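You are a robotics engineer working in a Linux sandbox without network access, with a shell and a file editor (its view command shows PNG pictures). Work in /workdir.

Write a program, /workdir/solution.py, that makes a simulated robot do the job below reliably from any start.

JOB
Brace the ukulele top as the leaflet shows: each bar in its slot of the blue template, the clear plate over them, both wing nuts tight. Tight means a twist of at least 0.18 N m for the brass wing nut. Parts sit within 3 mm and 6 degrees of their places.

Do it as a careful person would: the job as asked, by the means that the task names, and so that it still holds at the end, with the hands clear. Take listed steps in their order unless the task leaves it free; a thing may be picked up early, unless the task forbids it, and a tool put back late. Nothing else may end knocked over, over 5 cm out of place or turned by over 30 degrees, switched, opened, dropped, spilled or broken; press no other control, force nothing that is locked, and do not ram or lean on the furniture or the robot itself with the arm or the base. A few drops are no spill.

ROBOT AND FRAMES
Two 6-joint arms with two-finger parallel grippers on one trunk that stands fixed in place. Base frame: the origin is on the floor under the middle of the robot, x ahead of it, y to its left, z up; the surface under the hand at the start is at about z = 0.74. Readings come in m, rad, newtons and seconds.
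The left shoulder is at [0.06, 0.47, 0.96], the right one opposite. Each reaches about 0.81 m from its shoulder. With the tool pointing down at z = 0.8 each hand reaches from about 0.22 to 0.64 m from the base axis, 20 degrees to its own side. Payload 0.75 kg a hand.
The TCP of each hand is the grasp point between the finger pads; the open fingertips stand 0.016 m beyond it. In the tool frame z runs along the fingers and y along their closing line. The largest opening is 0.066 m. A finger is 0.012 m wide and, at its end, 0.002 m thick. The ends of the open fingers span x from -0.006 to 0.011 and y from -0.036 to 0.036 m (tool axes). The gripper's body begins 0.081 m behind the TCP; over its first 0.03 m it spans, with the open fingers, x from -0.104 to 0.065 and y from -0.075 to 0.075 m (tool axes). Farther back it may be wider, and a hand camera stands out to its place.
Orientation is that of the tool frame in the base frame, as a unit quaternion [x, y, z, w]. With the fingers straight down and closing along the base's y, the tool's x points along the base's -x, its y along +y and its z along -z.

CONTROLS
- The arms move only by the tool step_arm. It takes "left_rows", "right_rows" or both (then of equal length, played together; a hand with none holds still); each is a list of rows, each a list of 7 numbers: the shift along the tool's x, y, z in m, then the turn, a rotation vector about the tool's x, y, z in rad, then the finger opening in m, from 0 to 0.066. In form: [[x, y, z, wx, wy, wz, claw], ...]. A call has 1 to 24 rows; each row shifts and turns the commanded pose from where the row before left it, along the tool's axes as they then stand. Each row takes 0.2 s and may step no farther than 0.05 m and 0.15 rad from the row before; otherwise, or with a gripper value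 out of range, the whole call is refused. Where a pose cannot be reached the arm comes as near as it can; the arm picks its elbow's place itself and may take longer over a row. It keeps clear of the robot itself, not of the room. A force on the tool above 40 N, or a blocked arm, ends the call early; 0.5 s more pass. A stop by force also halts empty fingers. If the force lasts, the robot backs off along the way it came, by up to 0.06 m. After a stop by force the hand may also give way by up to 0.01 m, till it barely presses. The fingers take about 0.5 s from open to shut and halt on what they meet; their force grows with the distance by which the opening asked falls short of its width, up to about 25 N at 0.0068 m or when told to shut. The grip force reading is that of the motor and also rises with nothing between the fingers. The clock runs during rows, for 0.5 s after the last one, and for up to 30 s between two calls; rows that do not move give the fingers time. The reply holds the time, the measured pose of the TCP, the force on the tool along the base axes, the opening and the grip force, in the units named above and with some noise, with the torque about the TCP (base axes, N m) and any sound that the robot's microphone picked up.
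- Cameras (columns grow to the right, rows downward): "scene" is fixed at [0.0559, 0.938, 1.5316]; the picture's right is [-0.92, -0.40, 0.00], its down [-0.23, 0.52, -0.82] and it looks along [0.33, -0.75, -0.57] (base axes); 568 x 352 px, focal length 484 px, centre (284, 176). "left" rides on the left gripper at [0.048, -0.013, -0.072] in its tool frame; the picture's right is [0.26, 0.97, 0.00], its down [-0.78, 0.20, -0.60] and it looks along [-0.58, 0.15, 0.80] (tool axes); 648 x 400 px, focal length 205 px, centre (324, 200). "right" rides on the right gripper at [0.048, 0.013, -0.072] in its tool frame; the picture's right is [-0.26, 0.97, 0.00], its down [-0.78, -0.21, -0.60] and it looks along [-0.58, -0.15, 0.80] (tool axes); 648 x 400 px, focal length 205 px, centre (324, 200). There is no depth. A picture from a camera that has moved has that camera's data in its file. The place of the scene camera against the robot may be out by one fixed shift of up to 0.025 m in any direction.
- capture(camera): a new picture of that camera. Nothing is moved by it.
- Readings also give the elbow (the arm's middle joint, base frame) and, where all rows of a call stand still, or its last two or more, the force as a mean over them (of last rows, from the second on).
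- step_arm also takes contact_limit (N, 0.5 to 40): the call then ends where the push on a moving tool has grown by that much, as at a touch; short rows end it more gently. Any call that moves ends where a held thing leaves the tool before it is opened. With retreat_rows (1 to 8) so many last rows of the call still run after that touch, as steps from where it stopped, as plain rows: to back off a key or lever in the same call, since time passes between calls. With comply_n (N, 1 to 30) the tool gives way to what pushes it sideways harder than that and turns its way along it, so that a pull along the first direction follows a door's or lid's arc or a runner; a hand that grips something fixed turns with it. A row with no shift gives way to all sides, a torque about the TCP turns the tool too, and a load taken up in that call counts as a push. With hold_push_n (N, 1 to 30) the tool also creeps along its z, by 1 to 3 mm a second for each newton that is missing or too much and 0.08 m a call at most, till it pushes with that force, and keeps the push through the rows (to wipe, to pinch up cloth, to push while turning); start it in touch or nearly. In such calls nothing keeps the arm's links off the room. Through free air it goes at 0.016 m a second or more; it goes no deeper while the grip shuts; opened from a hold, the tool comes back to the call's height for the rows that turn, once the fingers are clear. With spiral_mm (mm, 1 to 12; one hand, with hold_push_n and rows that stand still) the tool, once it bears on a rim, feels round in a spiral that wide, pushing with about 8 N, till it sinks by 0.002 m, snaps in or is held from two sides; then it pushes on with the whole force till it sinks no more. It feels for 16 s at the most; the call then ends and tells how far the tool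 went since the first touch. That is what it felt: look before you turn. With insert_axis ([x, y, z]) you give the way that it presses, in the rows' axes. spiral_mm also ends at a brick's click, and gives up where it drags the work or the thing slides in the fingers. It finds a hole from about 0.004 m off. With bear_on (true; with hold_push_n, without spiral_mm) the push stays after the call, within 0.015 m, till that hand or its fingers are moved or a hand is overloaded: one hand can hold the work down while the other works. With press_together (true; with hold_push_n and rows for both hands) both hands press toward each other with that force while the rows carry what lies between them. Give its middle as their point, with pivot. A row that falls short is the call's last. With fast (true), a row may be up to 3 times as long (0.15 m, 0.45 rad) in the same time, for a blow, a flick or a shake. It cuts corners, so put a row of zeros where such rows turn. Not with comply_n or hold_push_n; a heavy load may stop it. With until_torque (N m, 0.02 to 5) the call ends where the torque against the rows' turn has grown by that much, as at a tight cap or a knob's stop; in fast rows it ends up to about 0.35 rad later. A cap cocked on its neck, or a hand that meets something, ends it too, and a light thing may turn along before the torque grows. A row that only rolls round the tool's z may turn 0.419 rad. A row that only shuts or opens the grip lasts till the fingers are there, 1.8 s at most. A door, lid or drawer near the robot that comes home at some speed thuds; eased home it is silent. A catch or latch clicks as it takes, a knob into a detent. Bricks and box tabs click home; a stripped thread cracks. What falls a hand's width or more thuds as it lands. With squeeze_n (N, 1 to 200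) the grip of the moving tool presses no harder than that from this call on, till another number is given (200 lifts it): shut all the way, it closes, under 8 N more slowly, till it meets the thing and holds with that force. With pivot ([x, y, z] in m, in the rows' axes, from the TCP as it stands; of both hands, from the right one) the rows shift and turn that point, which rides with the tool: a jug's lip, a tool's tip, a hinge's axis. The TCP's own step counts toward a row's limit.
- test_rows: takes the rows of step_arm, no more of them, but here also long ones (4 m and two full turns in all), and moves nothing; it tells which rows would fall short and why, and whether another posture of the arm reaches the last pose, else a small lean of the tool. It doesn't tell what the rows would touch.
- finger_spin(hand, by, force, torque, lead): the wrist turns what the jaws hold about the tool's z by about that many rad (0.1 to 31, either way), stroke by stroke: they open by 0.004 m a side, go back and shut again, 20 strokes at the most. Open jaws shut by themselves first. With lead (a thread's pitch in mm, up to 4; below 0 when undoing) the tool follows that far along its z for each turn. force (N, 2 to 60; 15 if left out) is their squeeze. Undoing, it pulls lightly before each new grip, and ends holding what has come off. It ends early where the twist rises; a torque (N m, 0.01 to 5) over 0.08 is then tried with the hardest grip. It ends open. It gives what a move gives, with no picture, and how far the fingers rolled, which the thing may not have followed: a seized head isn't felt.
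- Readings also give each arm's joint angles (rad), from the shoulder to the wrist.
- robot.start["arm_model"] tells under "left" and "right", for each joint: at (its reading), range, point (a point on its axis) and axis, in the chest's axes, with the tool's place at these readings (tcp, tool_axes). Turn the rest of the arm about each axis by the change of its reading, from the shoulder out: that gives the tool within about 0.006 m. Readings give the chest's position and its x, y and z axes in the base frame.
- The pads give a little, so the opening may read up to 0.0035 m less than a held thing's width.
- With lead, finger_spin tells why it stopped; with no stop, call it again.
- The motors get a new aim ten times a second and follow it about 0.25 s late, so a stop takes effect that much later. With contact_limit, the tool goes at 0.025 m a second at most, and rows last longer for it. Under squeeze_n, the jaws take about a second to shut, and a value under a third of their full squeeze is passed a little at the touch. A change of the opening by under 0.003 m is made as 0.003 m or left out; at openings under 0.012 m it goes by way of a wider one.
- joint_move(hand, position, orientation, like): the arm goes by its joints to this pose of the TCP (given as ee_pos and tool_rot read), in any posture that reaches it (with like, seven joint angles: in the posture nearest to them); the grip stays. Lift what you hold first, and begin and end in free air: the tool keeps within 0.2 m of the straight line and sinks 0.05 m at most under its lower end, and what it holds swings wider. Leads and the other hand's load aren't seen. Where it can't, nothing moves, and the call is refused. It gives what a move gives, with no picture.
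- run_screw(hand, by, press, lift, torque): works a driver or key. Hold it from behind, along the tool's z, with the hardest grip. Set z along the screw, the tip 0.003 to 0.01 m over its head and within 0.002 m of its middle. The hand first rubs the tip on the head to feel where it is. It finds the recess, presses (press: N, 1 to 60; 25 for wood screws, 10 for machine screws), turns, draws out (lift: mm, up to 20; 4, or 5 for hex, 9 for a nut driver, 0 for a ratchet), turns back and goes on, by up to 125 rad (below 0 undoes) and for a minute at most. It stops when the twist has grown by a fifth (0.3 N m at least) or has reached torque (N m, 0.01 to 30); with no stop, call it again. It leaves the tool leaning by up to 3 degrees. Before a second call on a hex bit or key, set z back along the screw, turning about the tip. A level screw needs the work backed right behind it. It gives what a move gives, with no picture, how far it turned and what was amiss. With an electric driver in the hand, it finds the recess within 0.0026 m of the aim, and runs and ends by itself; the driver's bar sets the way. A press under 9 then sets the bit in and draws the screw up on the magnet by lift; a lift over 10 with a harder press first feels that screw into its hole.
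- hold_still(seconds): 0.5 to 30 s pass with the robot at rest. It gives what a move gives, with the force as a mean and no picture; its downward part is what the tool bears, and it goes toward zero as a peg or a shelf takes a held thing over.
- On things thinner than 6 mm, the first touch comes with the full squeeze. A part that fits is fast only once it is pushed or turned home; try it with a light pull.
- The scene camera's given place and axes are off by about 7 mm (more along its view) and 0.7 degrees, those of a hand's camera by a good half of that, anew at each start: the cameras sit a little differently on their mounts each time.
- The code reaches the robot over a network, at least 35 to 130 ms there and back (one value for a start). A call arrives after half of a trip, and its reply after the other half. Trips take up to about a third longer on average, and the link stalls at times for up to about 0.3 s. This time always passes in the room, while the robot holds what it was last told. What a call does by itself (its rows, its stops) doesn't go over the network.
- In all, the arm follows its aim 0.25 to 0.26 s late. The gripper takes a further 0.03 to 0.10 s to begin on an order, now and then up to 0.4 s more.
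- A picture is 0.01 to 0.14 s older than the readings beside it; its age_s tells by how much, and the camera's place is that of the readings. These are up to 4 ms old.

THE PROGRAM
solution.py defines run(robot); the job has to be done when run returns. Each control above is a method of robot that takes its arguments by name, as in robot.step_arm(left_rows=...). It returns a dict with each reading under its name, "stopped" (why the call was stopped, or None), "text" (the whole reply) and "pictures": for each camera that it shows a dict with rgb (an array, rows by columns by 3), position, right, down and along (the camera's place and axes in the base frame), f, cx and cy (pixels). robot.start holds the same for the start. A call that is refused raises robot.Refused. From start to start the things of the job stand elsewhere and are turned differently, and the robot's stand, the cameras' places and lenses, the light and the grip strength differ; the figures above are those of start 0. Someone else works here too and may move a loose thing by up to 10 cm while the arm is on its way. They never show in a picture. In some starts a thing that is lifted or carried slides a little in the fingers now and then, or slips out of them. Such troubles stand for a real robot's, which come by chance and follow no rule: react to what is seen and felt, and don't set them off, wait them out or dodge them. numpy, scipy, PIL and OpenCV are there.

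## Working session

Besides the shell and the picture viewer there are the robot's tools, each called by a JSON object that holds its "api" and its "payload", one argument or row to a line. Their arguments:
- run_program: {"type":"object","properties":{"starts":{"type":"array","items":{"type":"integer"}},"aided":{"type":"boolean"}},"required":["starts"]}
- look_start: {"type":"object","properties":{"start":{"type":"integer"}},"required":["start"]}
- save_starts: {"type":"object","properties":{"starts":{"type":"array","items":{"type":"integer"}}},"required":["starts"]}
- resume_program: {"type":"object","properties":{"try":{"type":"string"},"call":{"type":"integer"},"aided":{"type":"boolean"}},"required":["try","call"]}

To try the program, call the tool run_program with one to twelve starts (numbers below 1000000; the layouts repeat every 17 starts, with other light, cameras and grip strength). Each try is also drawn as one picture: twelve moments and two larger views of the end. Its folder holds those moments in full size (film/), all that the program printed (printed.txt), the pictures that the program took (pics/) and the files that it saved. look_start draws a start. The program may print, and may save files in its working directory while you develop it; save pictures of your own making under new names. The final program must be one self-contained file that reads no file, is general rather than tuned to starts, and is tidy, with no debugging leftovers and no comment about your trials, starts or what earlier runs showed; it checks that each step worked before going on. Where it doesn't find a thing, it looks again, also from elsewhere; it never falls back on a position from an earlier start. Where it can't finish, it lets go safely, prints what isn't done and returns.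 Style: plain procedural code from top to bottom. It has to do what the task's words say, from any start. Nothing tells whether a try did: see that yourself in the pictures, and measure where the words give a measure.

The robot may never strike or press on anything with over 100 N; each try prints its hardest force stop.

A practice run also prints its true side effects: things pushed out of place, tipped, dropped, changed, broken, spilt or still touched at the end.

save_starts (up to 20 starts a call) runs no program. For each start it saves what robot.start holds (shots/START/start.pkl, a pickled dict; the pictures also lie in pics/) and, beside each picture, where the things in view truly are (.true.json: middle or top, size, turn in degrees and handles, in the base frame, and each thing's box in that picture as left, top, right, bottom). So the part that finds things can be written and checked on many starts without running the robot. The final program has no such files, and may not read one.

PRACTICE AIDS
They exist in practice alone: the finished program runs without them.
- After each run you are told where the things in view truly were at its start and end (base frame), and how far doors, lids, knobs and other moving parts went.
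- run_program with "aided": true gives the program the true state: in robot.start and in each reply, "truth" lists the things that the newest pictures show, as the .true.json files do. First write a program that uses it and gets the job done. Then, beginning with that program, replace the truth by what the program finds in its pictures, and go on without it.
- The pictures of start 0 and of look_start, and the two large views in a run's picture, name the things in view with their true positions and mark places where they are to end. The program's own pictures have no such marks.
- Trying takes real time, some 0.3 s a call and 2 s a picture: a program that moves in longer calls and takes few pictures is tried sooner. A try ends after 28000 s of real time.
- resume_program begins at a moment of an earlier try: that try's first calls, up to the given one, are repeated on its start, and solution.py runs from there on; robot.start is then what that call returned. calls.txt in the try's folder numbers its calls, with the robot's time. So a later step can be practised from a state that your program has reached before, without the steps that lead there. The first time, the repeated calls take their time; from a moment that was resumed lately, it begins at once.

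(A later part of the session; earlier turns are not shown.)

```bash
cd /workdir && cat src/27_find.py src/28_survey.py
```

```text
# ---------------------------------------------------------------- finding the parts

BENCH = ((-0.145, 0.31), (-0.29, 0.39))     # where parts may lie
PARTS = ["plate", "long cross bar", "short cross bar"] + ["long brace"] * 3 + ["short brace"] * 2 + ["wing nut"] * 2


def tint_of(kind, point=None):
    """The tint under which a part's surroundings read higher than the part."""
    if kind == "wing nut":
        return np.array([-0.7, -0.3, 1, -0.6])
    on_base = point is not None and "brace" in kind and abs(ground(point) - BASE_TOP) < MM
    return np.array([-1.5, 1, 0.5, 0]) * (-1 if on_base else 1)


def standout(views, grid, tint):
    """How far each point of a grid differs in warmth from its surroundings, in all views at once."""
    total, least, weight = np.zeros(grid.shape[:2]), np.ones(grid.shape[:2]), np.full(grid.shape[:2], 1e-3)
    on_base = abs(ground(grid) - BASE_TOP) < MM
    for view in views:
        pixels, ray = project(view, grid), view["camera"][0] - grid
        length = norm(ray)
        valid = (sample(view["clear"], pixels) > 0.99) & (ray[..., 2] > 0.45 * length) & (length < 0.36)
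        if valid.any():
            shade = sample(edge_maps(view, tint)[1], pixels)
            shade = np.clip(np.where(valid, shade, np.median(shade[valid])) * 100 + 160, 0, 255).astype(np.uint8)
            warmer = cv2.medianBlur(shade, 23) - shade.astype(float)
            warmer = np.clip((np.where(on_base, abs(warmer), warmer) - 2) / 12, 0, 1)
            share = valid * (0.2 * ray[..., 2] / length ** 2) ** 2
            total, weight, least = total + share * warmer, weight + share, np.where(valid, np.minimum(least, warmer), least)
    image = total / weight * (0.6 + 0.4 * np.sqrt(least))
    rims = np.maximum(np.percentile(image, 45, axis=0)[None], np.percentile(image, 55, axis=1)[:, None])
    return ndimage.grey_closing(np.maximum(image - 1.2 * rims, 0), 4).astype(np.float32)


def patches(image, grid, kind):
    """Oblong patches of a part's size that stand out in an image: (spot, heading), strongest first."""
    length, width = (26 * MM, 12 * MM) if kind == "wing nut" else (2 * HALF[kind][0], max(2 * HALF[kind][1], 9 * MM))
    cell = grid[1, 0, 0] - grid[0, 0, 0]
    axis = np.arange(-int(length / 2 / cell) - 11, int(length / 2 / cell) + 12) * cell
    offsets, responses = level_grid(axis, axis, 0.0), []
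    headings = np.arange(0, 180, 6 if length > 0.06 else 12) * DEG
    for heading in headings:
        along, across, _ = np.moveaxis(offsets @ about_z(heading), -1, 0)
        zones = [(abs(along) < length / 2) & (abs(across) < width / 2),
                 (abs(along) < length / 2) & (abs(abs(across) - width / 2 - 7 * MM) < 3 * MM),
                 (abs(abs(along) - length / 2 - 8 * MM) < 5 * MM) & (abs(across) < width / 2)]
        kernel = sum(weight * zone / zone.sum() for weight, zone in zip((1, -0.7, -0.7), zones))
        responses.append(cv2.filter2D(image, -1, kernel.astype(np.float32), borderType=cv2.BORDER_CONSTANT))
    best, which = np.max(responses, 0), np.argmax(responses, 0)
    peaks = np.argwhere((best == ndimage.maximum_filter(best, 13)) & (best > 0.1))
    return [(grid[i, j], headings[which[i, j]]) for i, j in sorted(peaks, key=lambda peak: -best[tuple(peak)])]


def height_of(kind, axes):
    """How high a part's origin is over its lowest point when it is turned so."""
    return -(np.vstack(SHAPES[kind] + [PLATE_SHEET] * (kind == "plate")) @ axes[2]).min()


def resting(kind, spot, heading, roll=0.0):
    """The pose of a part that lies at this spot, propped up by any step under it."""
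    along = np.linspace(-1, 1, 12) * HALF[kind][0]
    floor = ground(spot + along[:, None] * about_z(heading)[:, 0])
    slopes = (floor[6:, None] - floor[:6]) / (along[6:, None] - along[:6])
    heights = floor[:6] - slopes * along[:6]
    best = np.argmax(heights)
    return (np.r_[spot[:2], heights.flat[best] + height_of(kind, about_x(roll))],
            about_z(heading) @ about_y(-np.arctan(slopes.flat[best])) @ about_x(roll))


def grounded(kind, pose):
    """A fitted pose, made exact where the part lies flat on a level top."""
    for roll in (0, 125, -125) if kind == "wing nut" else (0, 90, 180, 270):
        flat = resting(kind, pose[0], heading_of(pose), roll * DEG)
        sag = abs(spine(kind, flat) - spine(kind, pose))[:, 2].max()
        if abs(flat[1][2, 0]) < 1e-6 and sag < 3.5 * MM and norm(difference(flat, pose)[3:]) < (9 if kind == "wing nut" else 20) * DEG:
            return flat
    return pose


def guesses(kind, spot, heading):
    """The ways in which a part may lie about this spot and heading."""
    if kind == "wing nut":
        return [resting(kind, spot, swing * DEG, roll * DEG) for swing in range(0, 180, 20) for roll in (0, 90, -90, 125, -125)]
    swings = np.arange(-2, 3) * 2.5 * MM / HALF[kind][0]
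    rolls = [0] if kind == "plate" else range(0, 360, 45)
    return [resting(kind, spot, heading + swing, roll * DEG) for swing in swings for roll in rolls]


def spine(kind, pose):
    return carry(pose, np.outer(np.linspace(-1, 1, 11) * HALF[kind][0], [1, 0, 0]))


def best_views(views, points, count):
    """The nearest and fullest views of these points, from directions that differ."""
    views = [view for view in views if sample(view["clear"], project(view, points)).mean() > 0.6]
    rays, chosen = [view["camera"][0] - points.mean(0) for view in views], []
    ranges = [norm(ray) / sample(view["clear"], project(view, points)).mean() ** 2 for view, ray in zip(views, rays)]
    while len(chosen) < min(count, len(views)):
        costs = [far * (1 + sum(max(0.0, 0.5 - norm(unit(ray) - unit(rays[j]))) for j in chosen)) for far, ray in zip(ranges, rays)]
        chosen.append(min(set(range(len(views))) - set(chosen), key=costs.__getitem__))
    return [views[i] for i in chosen]


def spread_of(pose, shifts, turns):
    """The covariance of a pose that may be out by these mm along, and degrees about, its own axes."""
    axes = np.kron(np.eye(2), pose[1])
    return axes * np.r_[np.array(shifts) * MM, np.array(turns) * DEG] ** 2 @ axes.T


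def tone_at(views, points):
    """The middle tones at these points, in each view that has them in sight."""
    found = []
    for view in views:
        pixels = project(view, points)
        seen = sample(view["clear"], pixels) > 0.99
        found.append(np.median(tones(sample(view["rgb"], pixels[seen])), 0) if seen.any() else np.full(4, np.nan))
    return np.array(found)


def middle_of(values, otherwise):
    return np.median(values[np.isfinite(values)]) if np.isfinite(values).any() else otherwise


def doubt_of(views, kind, pose):
    """From 0 to 1: how far the colour belies the kind, or runs on past an end, as along a rim."""
    if kind == "wing nut":
        yellow = tone_at(views, carry(pose, cylinder(5.5, [-2]))) @ [0, 1, -1, 0.6]
        return np.clip((0.6 - middle_of(yellow, 1)) / 0.2, 0, 1)
    doubts = []
    for end in (1, -1):
        inner = tone_at(views, carry(pose, np.outer(np.linspace(0.2, 0.85, 6) * end * HALF[kind][0], [1, 0, 0])))
        past = tone_at(views, carry(pose, np.outer(end * (HALF[kind][0] + np.arange(5, 11) * MM), [1, 0, 0])))
        redness, step = middle_of(inner @ [1, -1, 0, 0], 0.3), middle_of(norm((inner - past)[:, :3]), 1)
        if "cross" in kind:
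            doubts += [(0.33 - redness) / 0.08, (0.2 - step) / 0.1]
        else:
            doubts += [(redness - 0.3) / 0.08, (0.35 - step) / 0.2 * (kind != "plate")]
    return np.clip(max(doubts), 0, 1)


def examine(views, kind, poses, reach=6 * MM):
    """The pose near one of those given at which a part best fits the views, and its share."""
    shifts = (level_shifts(reach, 1.5 * MM)[:, None] + np.outer([-3 * MM, 0, 3 * MM], UP)).reshape(-1, 3)
    tint, turns = tint_of(kind, poses[0][0]), {"wing nut": (12, 12, 12), "plate": (0.5, 2, 3)}.get(kind, (12, 5, 5))
    found = []
    for _, start in search_body(views, SHAPES[kind], poses, tint, shifts)[:4]:
        pose, share, _ = fit_body(views, SHAPES[kind], start, tint, (4, 3, 2, 2), spread_of(start, (4, 4, 3), turns))
        found.append((pose, share - 0.3 * doubt_of(views, kind, pose) - 0.05 * (pose[1][2, 2] < 0.9)))
    return max(found, key=lambda fit: fit[1])


def missing():
    known = [thing["kind"] for thing in JOB["things"]]
    return [kind for kind in dict.fromkeys(PARTS) if known.count(kind) < PARTS.count(kind)]


def overlaps(kind, pose):
    """True if a part at this pose would lie within something else, or where none was felt."""
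    return (np.mean(distances(spine(kind, pose), obstacles()) < 1.5 * MM) > 0.3
            or any(norm(pose[0] - spot) < 8 * MM for spot in JOB["barren"]))


def search_bench(views, least):
    """Add the missing parts that fit the views by at least this share to the known things."""
    for kind in missing():
        cell, rise = (3 * MM, 20 * MM) if kind == "plate" else (1.5 * MM, 6 * MM)
        grid = level_grid(np.arange(*BENCH[0], cell), np.arange(*BENCH[1], cell), 0.0)
        grid[..., 2] = ground(grid) + rise
        image = standout(views, grid, tint_of(kind))
        image *= distances(grid.reshape(-1, 3), obstacles()).reshape(image.shape) > 2 * MM
        for edge in carry(JOB["place"], JIG_POINTS):
            cv2.circle(image, [int(index) for index in (edge - grid[0, 0])[1::-1] / cell], 3, 0, -1)
        found = []
        for spot, heading in patches(image, grid, kind)[:20]:
            pose = resting(kind, spot, heading)
            near = best_views(views, spine(kind, pose), 3)
            if len(near) > 1 and not overlaps(kind, pose):
                found.append(examine(near, kind, guesses(kind, spot, heading), 4 * cell))
                log("candidate", kind, show(found[-1][0]), found[-1][1])
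                if found[-1][1] > 0.8:
                    enter(kind, *found.pop())
            if kind not in missing():
                break
        for pose, share in sorted(found, key=lambda fit: -fit[1]):
            if share > least:
                enter(kind, pose, share)


def enter(kind, pose, share):
    if kind in missing() and not overlaps(kind, pose):
        JOB["things"].append({"kind": kind, "pose": grounded(kind, pose), "share": share,
                              "hand": None, "grip": None, "done": False, "tries": 0})


# ---------------------------------------------------------------- looking around

BAR_SIDE = [(-0.115, 0.25), (0.0, 0.26), (0.115, 0.26), (0.23, 0.29)]
NUT_SIDE = [(-0.05, -0.225), (0.15, -0.225)]
MIDDLE = [(-0.1, 0.07), (-0.1, -0.1), (0.03, 0.08), (0.03, -0.08), (0.17, 0.09), (0.17, -0.09)]


def gaze(hand, target, distance, heading, pitch=0.0, roll=0.0, ahead=0.3):
    """Tool pose from which the camera has the target in the free part of its picture."""
    axes = about_z(heading) @ about_y(pitch) @ about_x(roll) @ DOWN
    sight = unit(np.array([-ahead, 0.1 * SIDE[hand], 1.0]))
    return target - axes @ (distance * sight + camera_mount(hand)[0]), axes


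def from_shoulder(hand, point):
    return point - carry(invert(JOB["jig"]), shoulder(hand))


def bearing(hand, point):
    offset = from_shoulder(hand, point)
    return np.arctan2(offset[1], offset[0])


def nearer_hand(point):
    return min(HANDS, key=lambda hand: norm(from_shoulder(hand, point)))


def look_at(hand, target, distance, heading, sight=-UP):
    """Look at a target, as nearly as reach and room allow along this line of sight and with the
    hand turned to this heading. Returns a list of the one view, or an empty one."""
    park(OTHER[hand])
    options = []
    for swing in (0, -0.4, 0.4, -0.8, 0.8, -1.3, 1.3, -2, 2):
        for pitch in np.arange(-0.9, 0.76, 0.15):
            for roll in np.arange(-0.75, 0.76, 0.25):
                for farther in (0, 0.03, 0.07):
                    pose = gaze(hand, target, distance + farther, heading + swing, pitch, roll, 0.23)
                    seen = unit(target - carry(pose, ARM[hand]["mount"][0]))
                    options.append((norm(seen - sight) + 0.25 * abs(swing) + 5 * farther, pose))
    cloud, solids = hand_points(WIDE), obstacles(hand)
    for _, pose in sorted(options, key=lambda option: option[0]):
        if reachable(hand, pose) and clearance(pose, cloud, solids) > 0.014:
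            travel(hand, pose, WIDE)
            return [look(hand)]
    return []


def look_from_both_sides(hand, pose, distance=0.15, swing=0.0):
    """Two close views of a part, from either side of its length."""
    across = about_z(heading_of(pose) + swing)[:, 1]
    sights = [unit(0.65 * side * across - UP) for side in (1, -1)]
    return [view for sight in sights for view in look_at(hand, pose[0], distance, bearing(hand, pose[0]), sight)]


def scan(hand, spots, swing):
    """Look down twice at each of those spots of the bench that are on this hand's side."""
    spots = [np.array([x, y, 0.01]) for x, y in spots]
    spots = [spot for spot in spots if nearer_hand(spot) == hand]
    return ([view for spot in spots for view in look_at(hand, spot, 0.21, swing - SIDE[hand] * np.pi / 2)]
            + [view for spot in spots[::-1] for view in look_at(hand, spot, 0.19, swing)])


def forget(thing):
    """Strike a part from the known things; the search for it will start where it was."""
    JOB["last"] = pose_of(thing)[0]
    JOB["things"] = [other for other in JOB["things"] if other is not thing]


def loose(kind):
    return [thing for thing in JOB["things"] if thing["kind"] == kind and not thing["done"]]


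def next_part(kind):
    """The part of this kind to work on. If none is known, it is searched for, first where one
    was last, then over the whole bench, each time from other sides."""
    views, spots = [], BAR_SIDE + MIDDLE + NUT_SIDE
    for sweep, least in enumerate((0.6, 0.55, 0.42)):
        if loose(kind):
            break
        if sweep:
            JOB["things"] = [thing for thing in JOB["things"] if thing["done"] or thing["hand"] or thing["kind"] == "plate"]
        nearest = [JOB["last"][:2]] + sorted(spots, key=lambda spot: norm(spot - JOB["last"][:2]))[:3]
        views += [view for hand in HANDS for view in scan(hand, spots if sweep else nearest, 0.7 * (sweep % 2) - 0.35 * sweep)]
        search_bench(views, least)
    if not loose(kind):
        JOB["barren"] = []
        raise Setback(f"no {kind} is to be seen")
    return max(loose(kind), key=lambda thing: (bool(thing["hand"]), thing["tries"] > 0, thing["pose"][1][2, 2] > 0.9, thing["share"]))


def study(hand, thing):
    """Make sure from close by that a part is there, and of how it lies."""
    kind, pose = thing["kind"], thing["pose"]
    views = look_from_both_sides(hand, pose, 0.2 if kind == "plate" else 0.15)
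    for again in (False, True):
        if again:
            views += look_from_both_sides(hand, pose, 0.17, 0.9)
        near = [pose] + [guess for swing in (0, -0.25, 0.25)[:1 + 2 * again] for guess in guesses(kind, pose[0], heading_of(pose) + swing)]
        found, share = examine(views, kind, near, (16 if again else 8) * MM) if views else (pose, 0)
        log("study", kind, show(found), share, true_near(kind, found[0]))
        if share > (0.5 if again else 0.68):
            thing["pose"] = grounded(kind, found)
            return
    if not thing["tries"] and thing["share"] < 0.7:
        JOB["barren"].append(pose[0])
    forget(thing)
    raise Setback(f"the {kind} is not where it was seen")


# ---------------------------------------------------------------- getting ready

def begin(robot):
    JOB.clear()
    JOB.update(robot=robot, jig=(np.array([0.4, 0.0, 0.74]), np.eye(3)), place=HERE, filled=[], things=[], barren=[],
               last=np.zeros(3), chance=np.random.default_rng(0))
    JOB["bottles"] = [(np.array([x, 0.34, 0]), s) for x, s in ((-0.03, [(23, 40), (15, 52)]), (0.045, [(14, 62), (7, 80)]), (0.115, [(11, 68), (6, 85)]), (0.19, [(19, 80), (10, 100)]))]
    for hand in HANDS:
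        ARM[hand] = {"fit": np.zeros(len(PRIOR)), "sightings": [], "tips": [], "opening": WIDE, "trim": DROOP.copy()}
    note(robot.start)
    for hand in HANDS:
        take_over(hand)
        picture = robot.start["pictures"][hand]
        axes = Rotation.from_matrix(np.array([picture["right"], picture["down"], picture["along"]]).T).as_matrix()
        ARM[hand]["mount"] = compose(invert(ARM[hand]["command"]), (np.array(picture["position"]), axes))


def locate_jig():
    """Find the jig roughly, from where the hands are or else from above the bench's middle."""
    guess = JOB["jig"]
    for hand, y in [(None, 0), ("left", 0.12), ("right", -0.12), ("left", -0.03), ("right", 0.03)]:
        if hand:
            park(OTHER[hand])
            travel(hand, gaze(hand, np.array([0, y, 0.03]), 0.33, 0.0, ahead=0.4))
        found = []
        for view in map(look, [hand] if hand else HANDS):
            read = compose(guess, view["camera"])
            found.append((search_jig(view, 0.25)[0], compose(read, invert(view["camera"]))))
        agree, pose = max(found, key=lambda sighting: sighting[0])
        log("jig", agree, show(pose))
        if agree >= 80:
            JOB["jig"] = np.r_[pose[0][:2], guess[0][2]], about_z(heading_of(pose))
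            return
    raise Setback("the jig is not to be seen")


def square_up(hand):
    """Park a hand by a move that also tells exactly what pose the robot now commands."""
    park(hand)
    pose = rest_pose(hand)
    note(JOB["robot"].joint_move(hand=hand, position=pose[0].tolist(), orientation=[0.0, 1.0, 0.0, 0.0]))
    ARM[hand].update(command=pose, goal=inverse(hand, pose), way=np.zeros(6))


def learn_arm(hand):
    """Look at the jig from postures far apart, and fit the arm's errors to what is seen."""
    park(OTHER[hand])
    arm, cloud, solids = ARM[hand], hand_points(WIDE), obstacles(hand)
    poses = [gaze(hand, 0.03 * UP, distance, bearing(hand, np.zeros(3)) + heading, pitch, roll)
             for distance in (0.19, 0.26) for heading in (-1.8, -0.9, 0, 0.9, 1.8)
             for pitch in (-0.4, 0, 0.35) for roll in (-0.45, 0, 0.45)]
    poses = [pose for pose in poses if reachable(hand, pose) and clearance(pose, cloud, solids) > 0.04]
    spread = np.array([joints_for(hand, pose) for pose in poses]) * [4, 3, 2, 1.5, 1.5, 0.6]
    order = [int(np.argmin(norm(spread - spread.mean(0))))]
    while len(order) < 14:
        order.append(int(np.argmax(np.min([norm(spread - spread[i]) for i in order], 0))))
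    views = []
    for i in sorted(order[:8], key=lambda i: spread[i, 5]) + order[8:]:
        travel(hand, poses[i])
        views.append(look(hand))
        find_fingertips(hand, views)
        calibrate(hand)
        views[-1].update(camera=camera_at(hand, arm["q"]), clear=clear_of_fingers(views[-1]))
        trial = dict(views[-1])
        agree, share, information = search_jig(trial, 0.06) if len(arm["sightings"]) < 5 else track_jig(trial, (8, 6, 4, 3, 2, 2), (0.01, 0.03))
        log("calib", hand, agree, round(share, 2), difference(trial["camera"], views[-1]["camera"]) * 1000, len(arm["tips"]))
        if agree >= 100 and share > 0.35:
            doubt = 6 * np.linalg.inv(information) + np.diag(np.repeat([0.35 * MM, 0.06 * DEG], 3) ** 2)
            arm["sightings"].append((arm["q"], trial["camera"], np.linalg.cholesky(np.linalg.inv(doubt)).T))
            calibrate(hand)
        if len(arm["sightings"]) >= 8 and arm["tips"]:
            break
    if len(arm["sightings"]) < 5 or not arm["tips"]:
        raise Setback(f"the {hand} camera shows too little of the jig or of the fingers")
    for view in views:
        view["camera"] = camera_at(hand, view["q"])
    return views


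def get_ready():
    """Find the jig, calibrate both arms on it, and find the parts."""
    if not any(ARM[hand]["sightings"] for hand in HANDS):
        locate_jig()
    for hand in HANDS:
        square_up(hand)
    views = []
    for hand in ("right", "left"):
        views += learn_arm(hand) + scan(hand, BAR_SIDE + NUT_SIDE, 0.0)
    search_bench(views, 0.55)
```

```bash
cd /workdir && cat src/30_grasp.py src/40_move.py
```

```text
# ---------------------------------------------------------------- taking hold

PAD_GIVE = 1.1 * MM                         # the opening reads this much under a held part's width
LEANS = np.arange(-49, 50, 7) * DEG
SKEWS = np.arange(-35, 36, 7) * DEG


def grip_at(point, up, across, lean):
    """Tool pose in a part's frame: fingertips at the point, closing along across, coming from up
    and leaning about the closing line."""
    along = -turn(lean * across) @ up
    axes = np.c_[np.cross(across, along), across, along]
    return point - axes @ TIP, axes


def nut_grips(up, skews):
    """A nut is held by its wing tips, by the hub's sides if it stands, or by the hub's faces if it lies."""
    found, normal = [], unit(up * [0, 1, 1])
    for flip in (1, -1):
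        for lean in LEANS:
            dip = abs(np.sin(lean)) * MM
            if up[2] > 0.9:
                sides = grip_at((3 * dip - 5.5 * MM) * UP, UP, np.array([0.0, flip, 0]), lean)
                found.append((lean ** 2, sides if abs(lean) > DEG else (sides[0] * UP, sides[1]), 15 * MM, 6 * MM))
            for skew in skews:
                price, swing = 1 + lean ** 2 + (skew / 0.3) ** 2, turn(skew * np.cross(normal, [1, 0, 0]))
                wings = grip_at(2.5 * (MM * UP + dip * normal), swing @ normal, flip * swing[:, 0], lean)
                beyond = 3.5 * MM + HALF["wing nut"][0] * abs(wings[1][0, 2])
                found.append((price + 8 * (1 - swing @ normal @ up), shifted(wings, beyond * wings[1][:, 2]), 34 * MM, 5 * MM))
                if abs(up[2]) < 0.8:
                    level = unit(UP - up * up[2])
                    swing = turn(skew * np.cross(up, level))
                    faces = grip_at(NUT_HUB + up * (2 * dip + (2 - 5 * abs(up[2])) * MM), swing @ up, flip * swing @ level, lean)
                    found.append((price, faces, abs(faces[1][2, 1]) * 9 * MM + norm(faces[1][:2, 1]) * 15 * MM, 5.5 * MM))
    return found


def grips(kind, up, skews=SKEWS, places=9):
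    """Ways to hold a part from the side that faces along up (in its own frame), cheapest first.
    Each is its price, the grip, the width between the fingers, and how deep they go."""
    if kind == "wing nut":
        return sorted(nut_grips(up, skews), key=lambda option: option[0])
    half, found = HALF[kind], []
    face = 1 + int(abs(up[2]) > abs(up[1]))
    normal = np.eye(3)[face] * np.sign(up[face])
    depth = 15 * MM if kind == "plate" else min(8.5 * MM, 2 * half[face] - 1.5 * MM)
    for offset in np.linspace(-1, 1, places) * (half[0] - 10 * MM) * (places > 1):
        for skew in skews:
            top = about_x(skew) @ normal
            width = 2 * (half[3 - face] * np.cos(skew) + half[face] * abs(np.sin(skew)))
            for lean in LEANS:
                point = np.array([offset, 0, 0]) + top * (half[face] - depth + 5 * MM * abs(np.sin(lean)))
                price = lean ** 2 + (skew / 0.25) ** 2 + 2 * (1 - top @ up) + ((abs(offset) - 11 * MM * (normal[2] < 1)) / 0.06) ** 2
                found += [(price, grip_at(point, top, flip * np.cross(top, [1, 0, 0]), lean), width, depth) for flip in (1, -1)]
    return sorted(found, key=lambda option: option[0])


def strain(hand, pose):
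    """How awkward a pose is for an arm; infinite where it is out of reach."""
    q = joints_for(hand, pose)
    spare = np.minimum(q - JOINT_LOW, JOINT_HIGH - q)
    return np.inf if spare.min() < 0 else float(np.exp(-spare / 0.12).sum() + 0.1 * q[3] ** 2)


def squared(kind, grip, gap=None):
    """The grip once the jaws are shut: they centre the part and turn two of its sides to the pads,
    or jam on two edges. The gap between them tells which. A nut's wing tips stay as they are."""
    position, axes = invert(grip)
    half = HALF[kind]
    spans = list(np.diag(half))
    if gap is not None and kind not in ("plate", "wing nut"):
        spans += [half * [0, 1, 1], half * [0, 1, -1]]
    span = min(spans, key=lambda span: np.arccos(min(abs(axes[1] @ unit(span)), 1))
               + (0 if gap is None else min(abs(2 * norm(span) - PAD_GIVE - gap) / (3 * MM), 1.0)))
    axis = axes @ unit(span) * np.sign(axes[1] @ span)
    swing = turn(np.cross(axis, [0, 1, 0]) / np.sinc(np.arccos(min(axis[1], 1)) / np.pi))
    if kind == "wing nut" and span[0]:
        swing = np.eye(3)
    middle = axes @ NUT_HUB * (kind == "wing nut")
    return invert((TIP + (swing @ (position + middle - TIP)) * [1, 0, 1] - swing @ middle, swing @ axes))


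def fit_fingers(pose, width, depth, floors, others):
    """The widest opening and the deepest reach for which there is room at a grasp:
    their price, the opening, and how far short of the full depth the fingers stay."""
    options = [(extra + 8 * MM / (depth - short), width + spare * MM, short)
               for spare, extra in ((16, 0), (10, 0.3), (6, 1), (3.5, 2)) for short in np.linspace(0, depth - 1.2 * MM, int(depth / (1.3 * MM)) + 1)]
    best = (np.inf, None, None)
    for price, opening, short in options[-1:] + sorted(options[:-1]):
        if price < best[0]:
            at, (points, margins) = shifted(pose, short * UP), hand_points(opening)
            room = distances(carry(at, points), others)
            if np.all(room > 0.35 * margins - 0.5 * MM) and clearance(at, (points, margins), floors) > -0.7 * MM:
                best = min(best, (price + 0.5 * max(0.0, 3 * MM - (room - margins).min()) / MM, opening, short), key=lambda option: option[0])
            elif best[1] is None:
                break
    return best


def choose_grip(thing, sequel):
    """The cheapest way to pick a part up; sequel(hand, grip) prices what is then to be done with it.
    Returns the price, hand, grip, opening, and the depth of the hold."""
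    kind, up = thing["kind"], thing["pose"][1][2]
    floors, others, best = supports(), clutter(thing), (np.inf,)
    for price, grip, width, depth in grips(kind, up):
        if price + 0.5 > best[0]:
            break
        pose = compose(thing["pose"], grip)
        for hand in HANDS:
            total = price + strain(hand, pose) + 0.3 * thing["tries"] * JOB["chance"].random()
            if total + 0.5 < best[0] and total + 0.5 + sequel(hand, squared(kind, grip)) < best[0]:
                extra, opening, short = fit_fingers(pose, width, depth, floors, others)
                if total + extra < best[0] and reachable(hand, shifted(pose, 0.04 * UP)):
                    final = shifted(grip, short * up)
                    total += extra + sequel(hand, squared(kind, final))
                    best = min(best, (total, hand, final, opening, depth - short), key=lambda option: option[0])
    if best[0] == np.inf:
        forget(thing)
        raise Setback(f"neither hand can get at the {kind}")
    log("plan", kind, best[0], best[1], show(best[2]), best[3] * 1000, best[4] * 1000)
    return best


def refine(kind, pose, view, height=1 * MM):
    """The pose of a part that should be just ahead of the fingers, and the share that agrees."""
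    swing = 3 * MM / HALF[kind][0]
    turned = [nudged(pose, np.r_[0, 0, 0, 0, 0, angle]) for angle in np.linspace(-swing, swing, 5)]
    tint = tint_of(kind, pose[0])
    _, start = search_body([view], SHAPES[kind], turned, tint, level_shifts(7 * MM, 0.75 * MM))[0]
    spread = np.array([5 * MM, 5 * MM, height, 0.7 * DEG, 0.7 * DEG, swing])
    found, share, _ = fit_body([view], SHAPES[kind], start, tint, (4, 3, 2, 2), spread, slack=0.1 * MM)
    log("refine", kind, show(found), share, difference(found, pose)[:3] * 1000, true_near(kind, found[0]))
    return found, share


def shut_on(hand, kind, pose):
    """Shut the jaws on a part at this pose. Returns the grip, or None if they hold nothing."""
    set_fingers(hand, 0)
    log("gap", kind, ARM[hand]["gap"] * 1000, difference(aim_of(hand), tool(hand))[:3] * 1000, ARM[hand]["force"])
    return squared(kind, compose(invert(pose), tool(hand)), ARM[hand]["gap"]) if ARM[hand]["gap"] > 3 * MM else None


def withdraw(hand, opening, way=UP):
    """Open the fingers and draw them away."""
    set_fingers(hand, opening)
    path = line(hand, tool(hand), shifted(tool(hand), 0.04 * way), 8 * MM)
    follow(hand, [np.clip(q, JOINT_LOW, JOINT_HIGH) for q in path])


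def grasp(thing, hand, grip, opening, depth):
    """Take hold of a part where it lies."""
    kind = thing["kind"]
    thing["tries"] += 1
    park(OTHER[hand])
    travel(hand, shifted(compose(thing["pose"], grip), 0.035 * UP), opening)
    found, share = refine(kind, thing["pose"], look(hand))
    if share < 0.4:
        raise Setback(f"the {kind} does not show between the fingers")
    thing["pose"] = found
    pose = compose(found, grip)
    settle(hand, shifted(pose, 0.016 * UP), tolerance=min(1.5 * MM, (opening - 4 * MM) / 14))
    close_in(hand, shifted(pose, -0.5 * max(0.0, 5 * MM - depth) * UP))
    grip = shut_on(hand, kind, found)
    if grip is None:
        withdraw(hand, opening)
        raise Setback(f"the fingers missed the {kind}")
    thing.update(hand=hand, grip=grip, opening=opening)


def inspect_grip(thing, view):
    """Make sure that a part is still held, and fit its outline in the hand's own picture."""
    kind, pose = thing["kind"], invert(thing["grip"])
    if view["gap"] < 3 * MM:
        raise Setback(f"the {kind} has slipped out")
    own, parts, tint = [{**view, "camera": camera_mount(view["hand"])}], SHAPES[kind], tint_of(kind)
    along = unit(np.array([pose[1][0, 0], 0, pose[1][2, 0]]) if kind != "wing nut" else np.array([1.0, 0, 0]))
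    frame = None, np.c_[along, [0, 1, 0], np.cross(along, [0, 1, 0])]
    found, share, _ = fit_body(own, parts, pose, tint, (8, 6, 4, 3, 2, 2), spread_of(frame, (4, 0.4, 0.8), (1.5, 0.8, 0.7)), slack=0.05 * MM)
    if share < 0.7:
        tipped = [compose((TIP, about_y(angle * DEG)), shifted(pose, -TIP)) for angle in range(-30, 31, 3)]
        shifts = level_grid(np.arange(-14, 15) * MM, np.arange(-4, 7, 2) * MM, 0.0).reshape(-1, 3) @ frame[1][:, [0, 2, 1]].T
        _, start = search_body(own, parts, tipped, tint, shifts)[0]
        slid, better, _ = fit_body(own, parts, start, tint, (4, 3, 2, 2), spread_of(frame, (3, 0.4, 1.5), (1.5, 2, 0.7)), slack=0.05 * MM)
        log("  slid?", better, difference(slid, pose) * 1000)
        if better > share + 0.15:
            found, share = slid, better
    log("grip", kind, share, difference(found, pose) * 1000, show(compose(tool(view["hand"]), found)), true_near(kind, pose_of(thing)[0]))
    if share > 0.4:
        thing["grip"] = invert(found)


def lift(thing):
    hand = thing["hand"]
    close_in(hand, shifted(aim_of(hand), 0.04 * UP), (4 if thing["kind"] == "plate" else 8) * MM)
    inspect_grip(thing, look(hand))


# ---------------------------------------------------------------- moving parts about

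DETOUR = 4.5                                # the price of putting a part down to take it anew


def placing(hand, kind, grip, targets):
    """The price of setting a part that is held so at the best of these poses on the jig, and that pose."""
    tip, upright, best = carry(grip, TIP), -grip[1][2, 2], (np.inf, None)
    if abs(grip[1][1, 1]) < 0.95 or upright < (0.97 if kind == "wing nut" else 0.62):
        return best
    price = (tip[0] / (0.03 if kind == "plate" else 0.02)) ** 2 + 3 * (1 - upright) + max(0.0, tip[2] - 2 * MM) / (1.5 * MM)
    for target in targets:
        pose = compose(compose(JOB["place"], target), grip)
        total = price + strain(hand, pose)
        if total < best[0] and reachable(hand, shifted(pose, 0.025 * UP)):
            if "brace" not in kind or clearance(pose, hand_points(15 * MM), clutter()[:2]) > 0:
                best = total, target
    return best


def outlook(hand, kind, grip, targets, detour=DETOUR):
    """The price of what is left to do with a part that is held so."""
    return min(placing(hand, kind, grip, targets)[0], detour * (2 + grip[1][2, 2]))


def free_spots(kind):
    """Poses on the board or on the jig's base at which a part would lie flat and alone."""
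    size = (PLATE_SHEET.max(0) if kind == "plate" else HALF[kind]) / MM + (8 if kind == "wing nut" else 5)
    footprint, solids = fill(block((-size[0], size[0]), (-size[1], size[1]), (0, 0)), 8 * MM), clutter()
    for x in np.arange(-0.083, 0.17, 0.04):
        for y in np.arange(-0.22, 0.27, 0.02):
            for heading in np.arange(0, 360, 45) * DEG:
                pose = compose(JOB["place"], (np.array([x, y, 0]), about_z(heading)))
                points = carry(pose, footprint)
                floor = ground(points)
                if np.ptp(floor) < MM and min(abs(floor[0] - BOARD_TOP), abs(floor[0] - BASE_TOP)) < MM and distances(points + (floor[0] + 6 * MM) * UP, solids).min() > 12 * MM:
                    yield shifted(pose, floor[0] * UP)


def attitudes(kind, grip):
    """How a held part may be turned as it is let go: the price, its axes then, and its axes at rest.
    A nut that is let go at a small tilt falls upright; failing that it can go on its side."""
    if kind != "wing nut" or grip[1][2, 2] < -0.8:
        return [(0.0, np.eye(3), np.eye(3))]
    hinge = unit(np.cross(UP, grip[1][:, 2]))
    return ([(4 * tilt ** 2, turn(tilt * hinge), np.eye(3)) for tilt in np.array([0, 14, 26, 34]) * DEG]
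            + [(1.0, about_x(roll), about_x(roll)) for roll in np.array([90, -90, 125, -125]) * DEG])


def spare_of(kind):
    """How far the fingers open past a part's width to let go of it."""
    return (5 if kind == "wing nut" else 10) * MM


def choose_spot(thing, targets):
    """The pose in which to put a held part down so that it can be taken anew and set at a target;
    None if the grip allows none."""
    kind, hand, grip = thing["kind"], thing["hand"], thing["grip"]
    cloud, solids, best = hand_points(ARM[hand]["gap"] + spare_of(kind)), obstacles(), (np.inf, None)
    spots = list(free_spots(kind))
    for extra, held, end in attitudes(kind, grip):
        sequels = sorted([(price + outlook(taker, kind, other, targets), taker, other, hand_points(width + 12 * MM))
                          for price, other, width, _ in grips(kind, end[2], [0], 1) for taker in HANDS], key=lambda sequel: sequel[0])
        for spot in spots:
            release, lying = [compose(spot, (height_of(kind, axes) * UP, axes)) for axes in (held, end)]
            pose = compose(release, grip)
            total = extra + strain(hand, pose) + (spot[0][2] > BOARD_TOP + MM) * (("brace" in kind) + 20 * extra)
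            if (total + sequels[0][0] < best[0] and pose[1][2, 2] < -0.4 and reachable(hand, shifted(pose, 0.03 * UP))
                    and clearance(pose, cloud, solids) > -1.5 * MM):
                for price, taker, other, opened in sequels:
                    again = compose(lying, other)
                    if total + price > best[0]:
                        break
                    if total + price + strain(taker, again) < best[0] and clearance(shifted(again, 3 * MM * UP), opened, solids) > -1.5 * MM:
                        best = total + price + strain(taker, again), release
    log("spot", kind, best[0], best[1] and show(best[1]))
    return best[1]


def put_down(thing, spot):
    hand = thing["hand"]
    park(OTHER[hand])
    travel(hand, shifted(compose(spot, thing["grip"]), 0.025 * UP))
    inspect_grip(thing, look(hand))
    pose = compose(spot, thing["grip"])
    settle(hand, shifted(pose, 7 * MM * UP), 0.01 * UP, 1.5 * MM, 3)
    close_in(hand, pose, 2 * MM)
    thing.update(hand=None, pose=spot, regrip=False)
    withdraw(hand, ARM[hand]["gap"] + spare_of(thing["kind"]), -pose[1][:, 2])


def choose_meeting(thing):
    """Where the hands can meet so that the empty one takes a part from its upper side.
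    Returns the part's pose, the taker's grip and its opening."""
    kind, giver = thing["kind"], thing["hand"]
    holder = hand_solids(thing["grip"], ARM[giver]["gap"]) + hand_solids(thing["grip"], ARM[giver]["gap"] + 10 * MM)
    offers = []
    for price, grip, width, _ in grips(kind, UP, [0]):
        room = clearance(grip, hand_points(width + 18 * MM), holder)
        if abs(grip[1][1, 1]) > 0.95 and room > 0:
            offers.append((price + 0.4 * max(0.0, 7 * MM - room) / MM, grip, width + 18 * MM))
    offers = sorted(offers, key=lambda offer: offer[0])[:40]
    solids, best = obstacles(), (np.inf,)
    middle = carry(invert(JOB["jig"]), np.array([0.3, 0, 0.74]))
    for position in [np.array([x, middle[1], z]) for x in (-0.06, 0.02) for z in (0.15, 0.22)]:
        for swing in np.arange(-90, 91, 30) * DEG:
            for tilt in np.arange(0, 91, 18) * DEG:
                for roll in np.arange(0, 360, 30) * DEG:
                    pose = position, about_z(bearing(giver, position) + swing) @ about_y(-tilt) @ DOWN @ about_z(roll)
                    own = strain(giver, pose) + 5 * position[2]
                    part = compose(pose, invert(thing["grip"]))
                    for price, grip, opening in offers:
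                        if own + price > best[0]:
                            break
                        other = compose(part, grip)
                        total = own + price + strain(OTHER[giver], other)
                        if (total < best[0] and all(reachable(hand, shifted(at, -0.045 * at[1][:, 2])) and clearance(at, hand_points(WIDE), solids) > 0.02
                                                    for hand, at in ((giver, pose), (OTHER[giver], other)))):
                            best = total, part, grip, opening
    if best[0] == np.inf:
        raise Setback(f"the hands cannot meet to turn the {kind} upright")
    log("meeting", best[0], show(best[1]), show(best[2]), show(thing["grip"]))
    return best[1:]


def hand_over(thing):
    """Pass a part that lay on its side or back to the other hand, which takes it from its top."""
    kind, giver = thing["kind"], thing["hand"]
    taker = OTHER[giver]
    pose, grip, opening = choose_meeting(thing)
    travel(giver, compose(pose, thing["grip"]))
    inspect_grip(thing, look(giver))
    back = -compose(pose, grip)[1][:, 2]
    travel(taker, shifted(compose(pose_of(thing), grip), 0.04 * back), opening)
    view, pose = look(taker), pose_of(thing)
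    across = level_shifts(6 * MM, 0.75 * MM) @ tool(taker)[1].T
    _, start = search_body([view], SHAPES[kind], [pose], tint_of(kind), across)[0]
    found, share, _ = fit_body([view], SHAPES[kind], start, tint_of(kind), (4, 3, 2, 2), spread_of(tool(taker), (4, 4, 1.5), (3, 3, 3)), slack=0.1 * MM)
    log("offered", share, show(pose), show(found), true_near(kind, pose[0]))
    mark("offered")
    pose = found if share > 0.45 else pose
    settle(taker, shifted(compose(pose, grip), 0.018 * back), 0.015 * back, 1.5 * MM)
    close_in(taker, compose(pose, grip))
    grip = shut_on(taker, kind, pose)
    if grip is None:
        withdraw(taker, opening, back)
        park(taker)
        raise Setback(f"the other hand missed the {kind}")
    thing.update(hand=taker, grip=grip, regrip=True)
    withdraw(giver, ARM[giver]["gap"] + 12 * MM, -tool(giver)[1][:, 2])
    park(giver)
    inspect_grip(thing, look(taker))


def draw_nearer(plate):
    """Slide the plate by an end of its handle to where a hand can take it by the middle."""
    def shift(hand):
        return np.array([-0.022, 0.065 * SIDE[hand], 0.001])

    _, hand, *hold = choose_grip(plate, lambda hand, grip: 0.0)
    grasp(plate, hand, *hold)
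    glide(hand, shifted(aim_of(hand), shift(hand)), 5 * MM)
    plate.update(hand=None, pose=shifted(plate["pose"], shift(hand) * [1, 1, 0]))
    withdraw(hand, plate["opening"])


def bring(kind, targets):
    """Get a part of this kind into a hand, so held that it can be set at one of these poses on the
    jig. Returns the part and that pose."""
    thing = next_part(kind)
    for detours in range(5):
        limit = DETOUR * (1 + detours + 2 * (kind == "plate"))
        if not thing["hand"]:
            study(nearer_hand(thing["pose"][0]), thing)
            price, hand, *hold = choose_grip(thing, lambda hand, grip: outlook(hand, kind, grip, targets, limit))
            if kind == "plate" and price > 5.5 and not detours and thing["pose"][0][2] < BASE_TOP:
                draw_nearer(thing)
                continue
            grasp(thing, hand, *hold)
            lift(thing)
        price, target = placing(thing["hand"], kind, thing["grip"], targets)
        log("held", kind, price)
        if price < limit + 1 and not thing.get("regrip"):
            return thing, target
        spot = choose_spot(thing, targets)
        if spot is None and kind not in ("plate", "wing nut"):
            mark("before hand-over")
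            hand_over(thing)
            spot = choose_spot(thing, targets)
        if spot is None:
            raise Setback(f"there is no place to stand the {kind}")
        put_down(thing, spot)
    raise Setback(f"no good hold on the {kind} was found")
```

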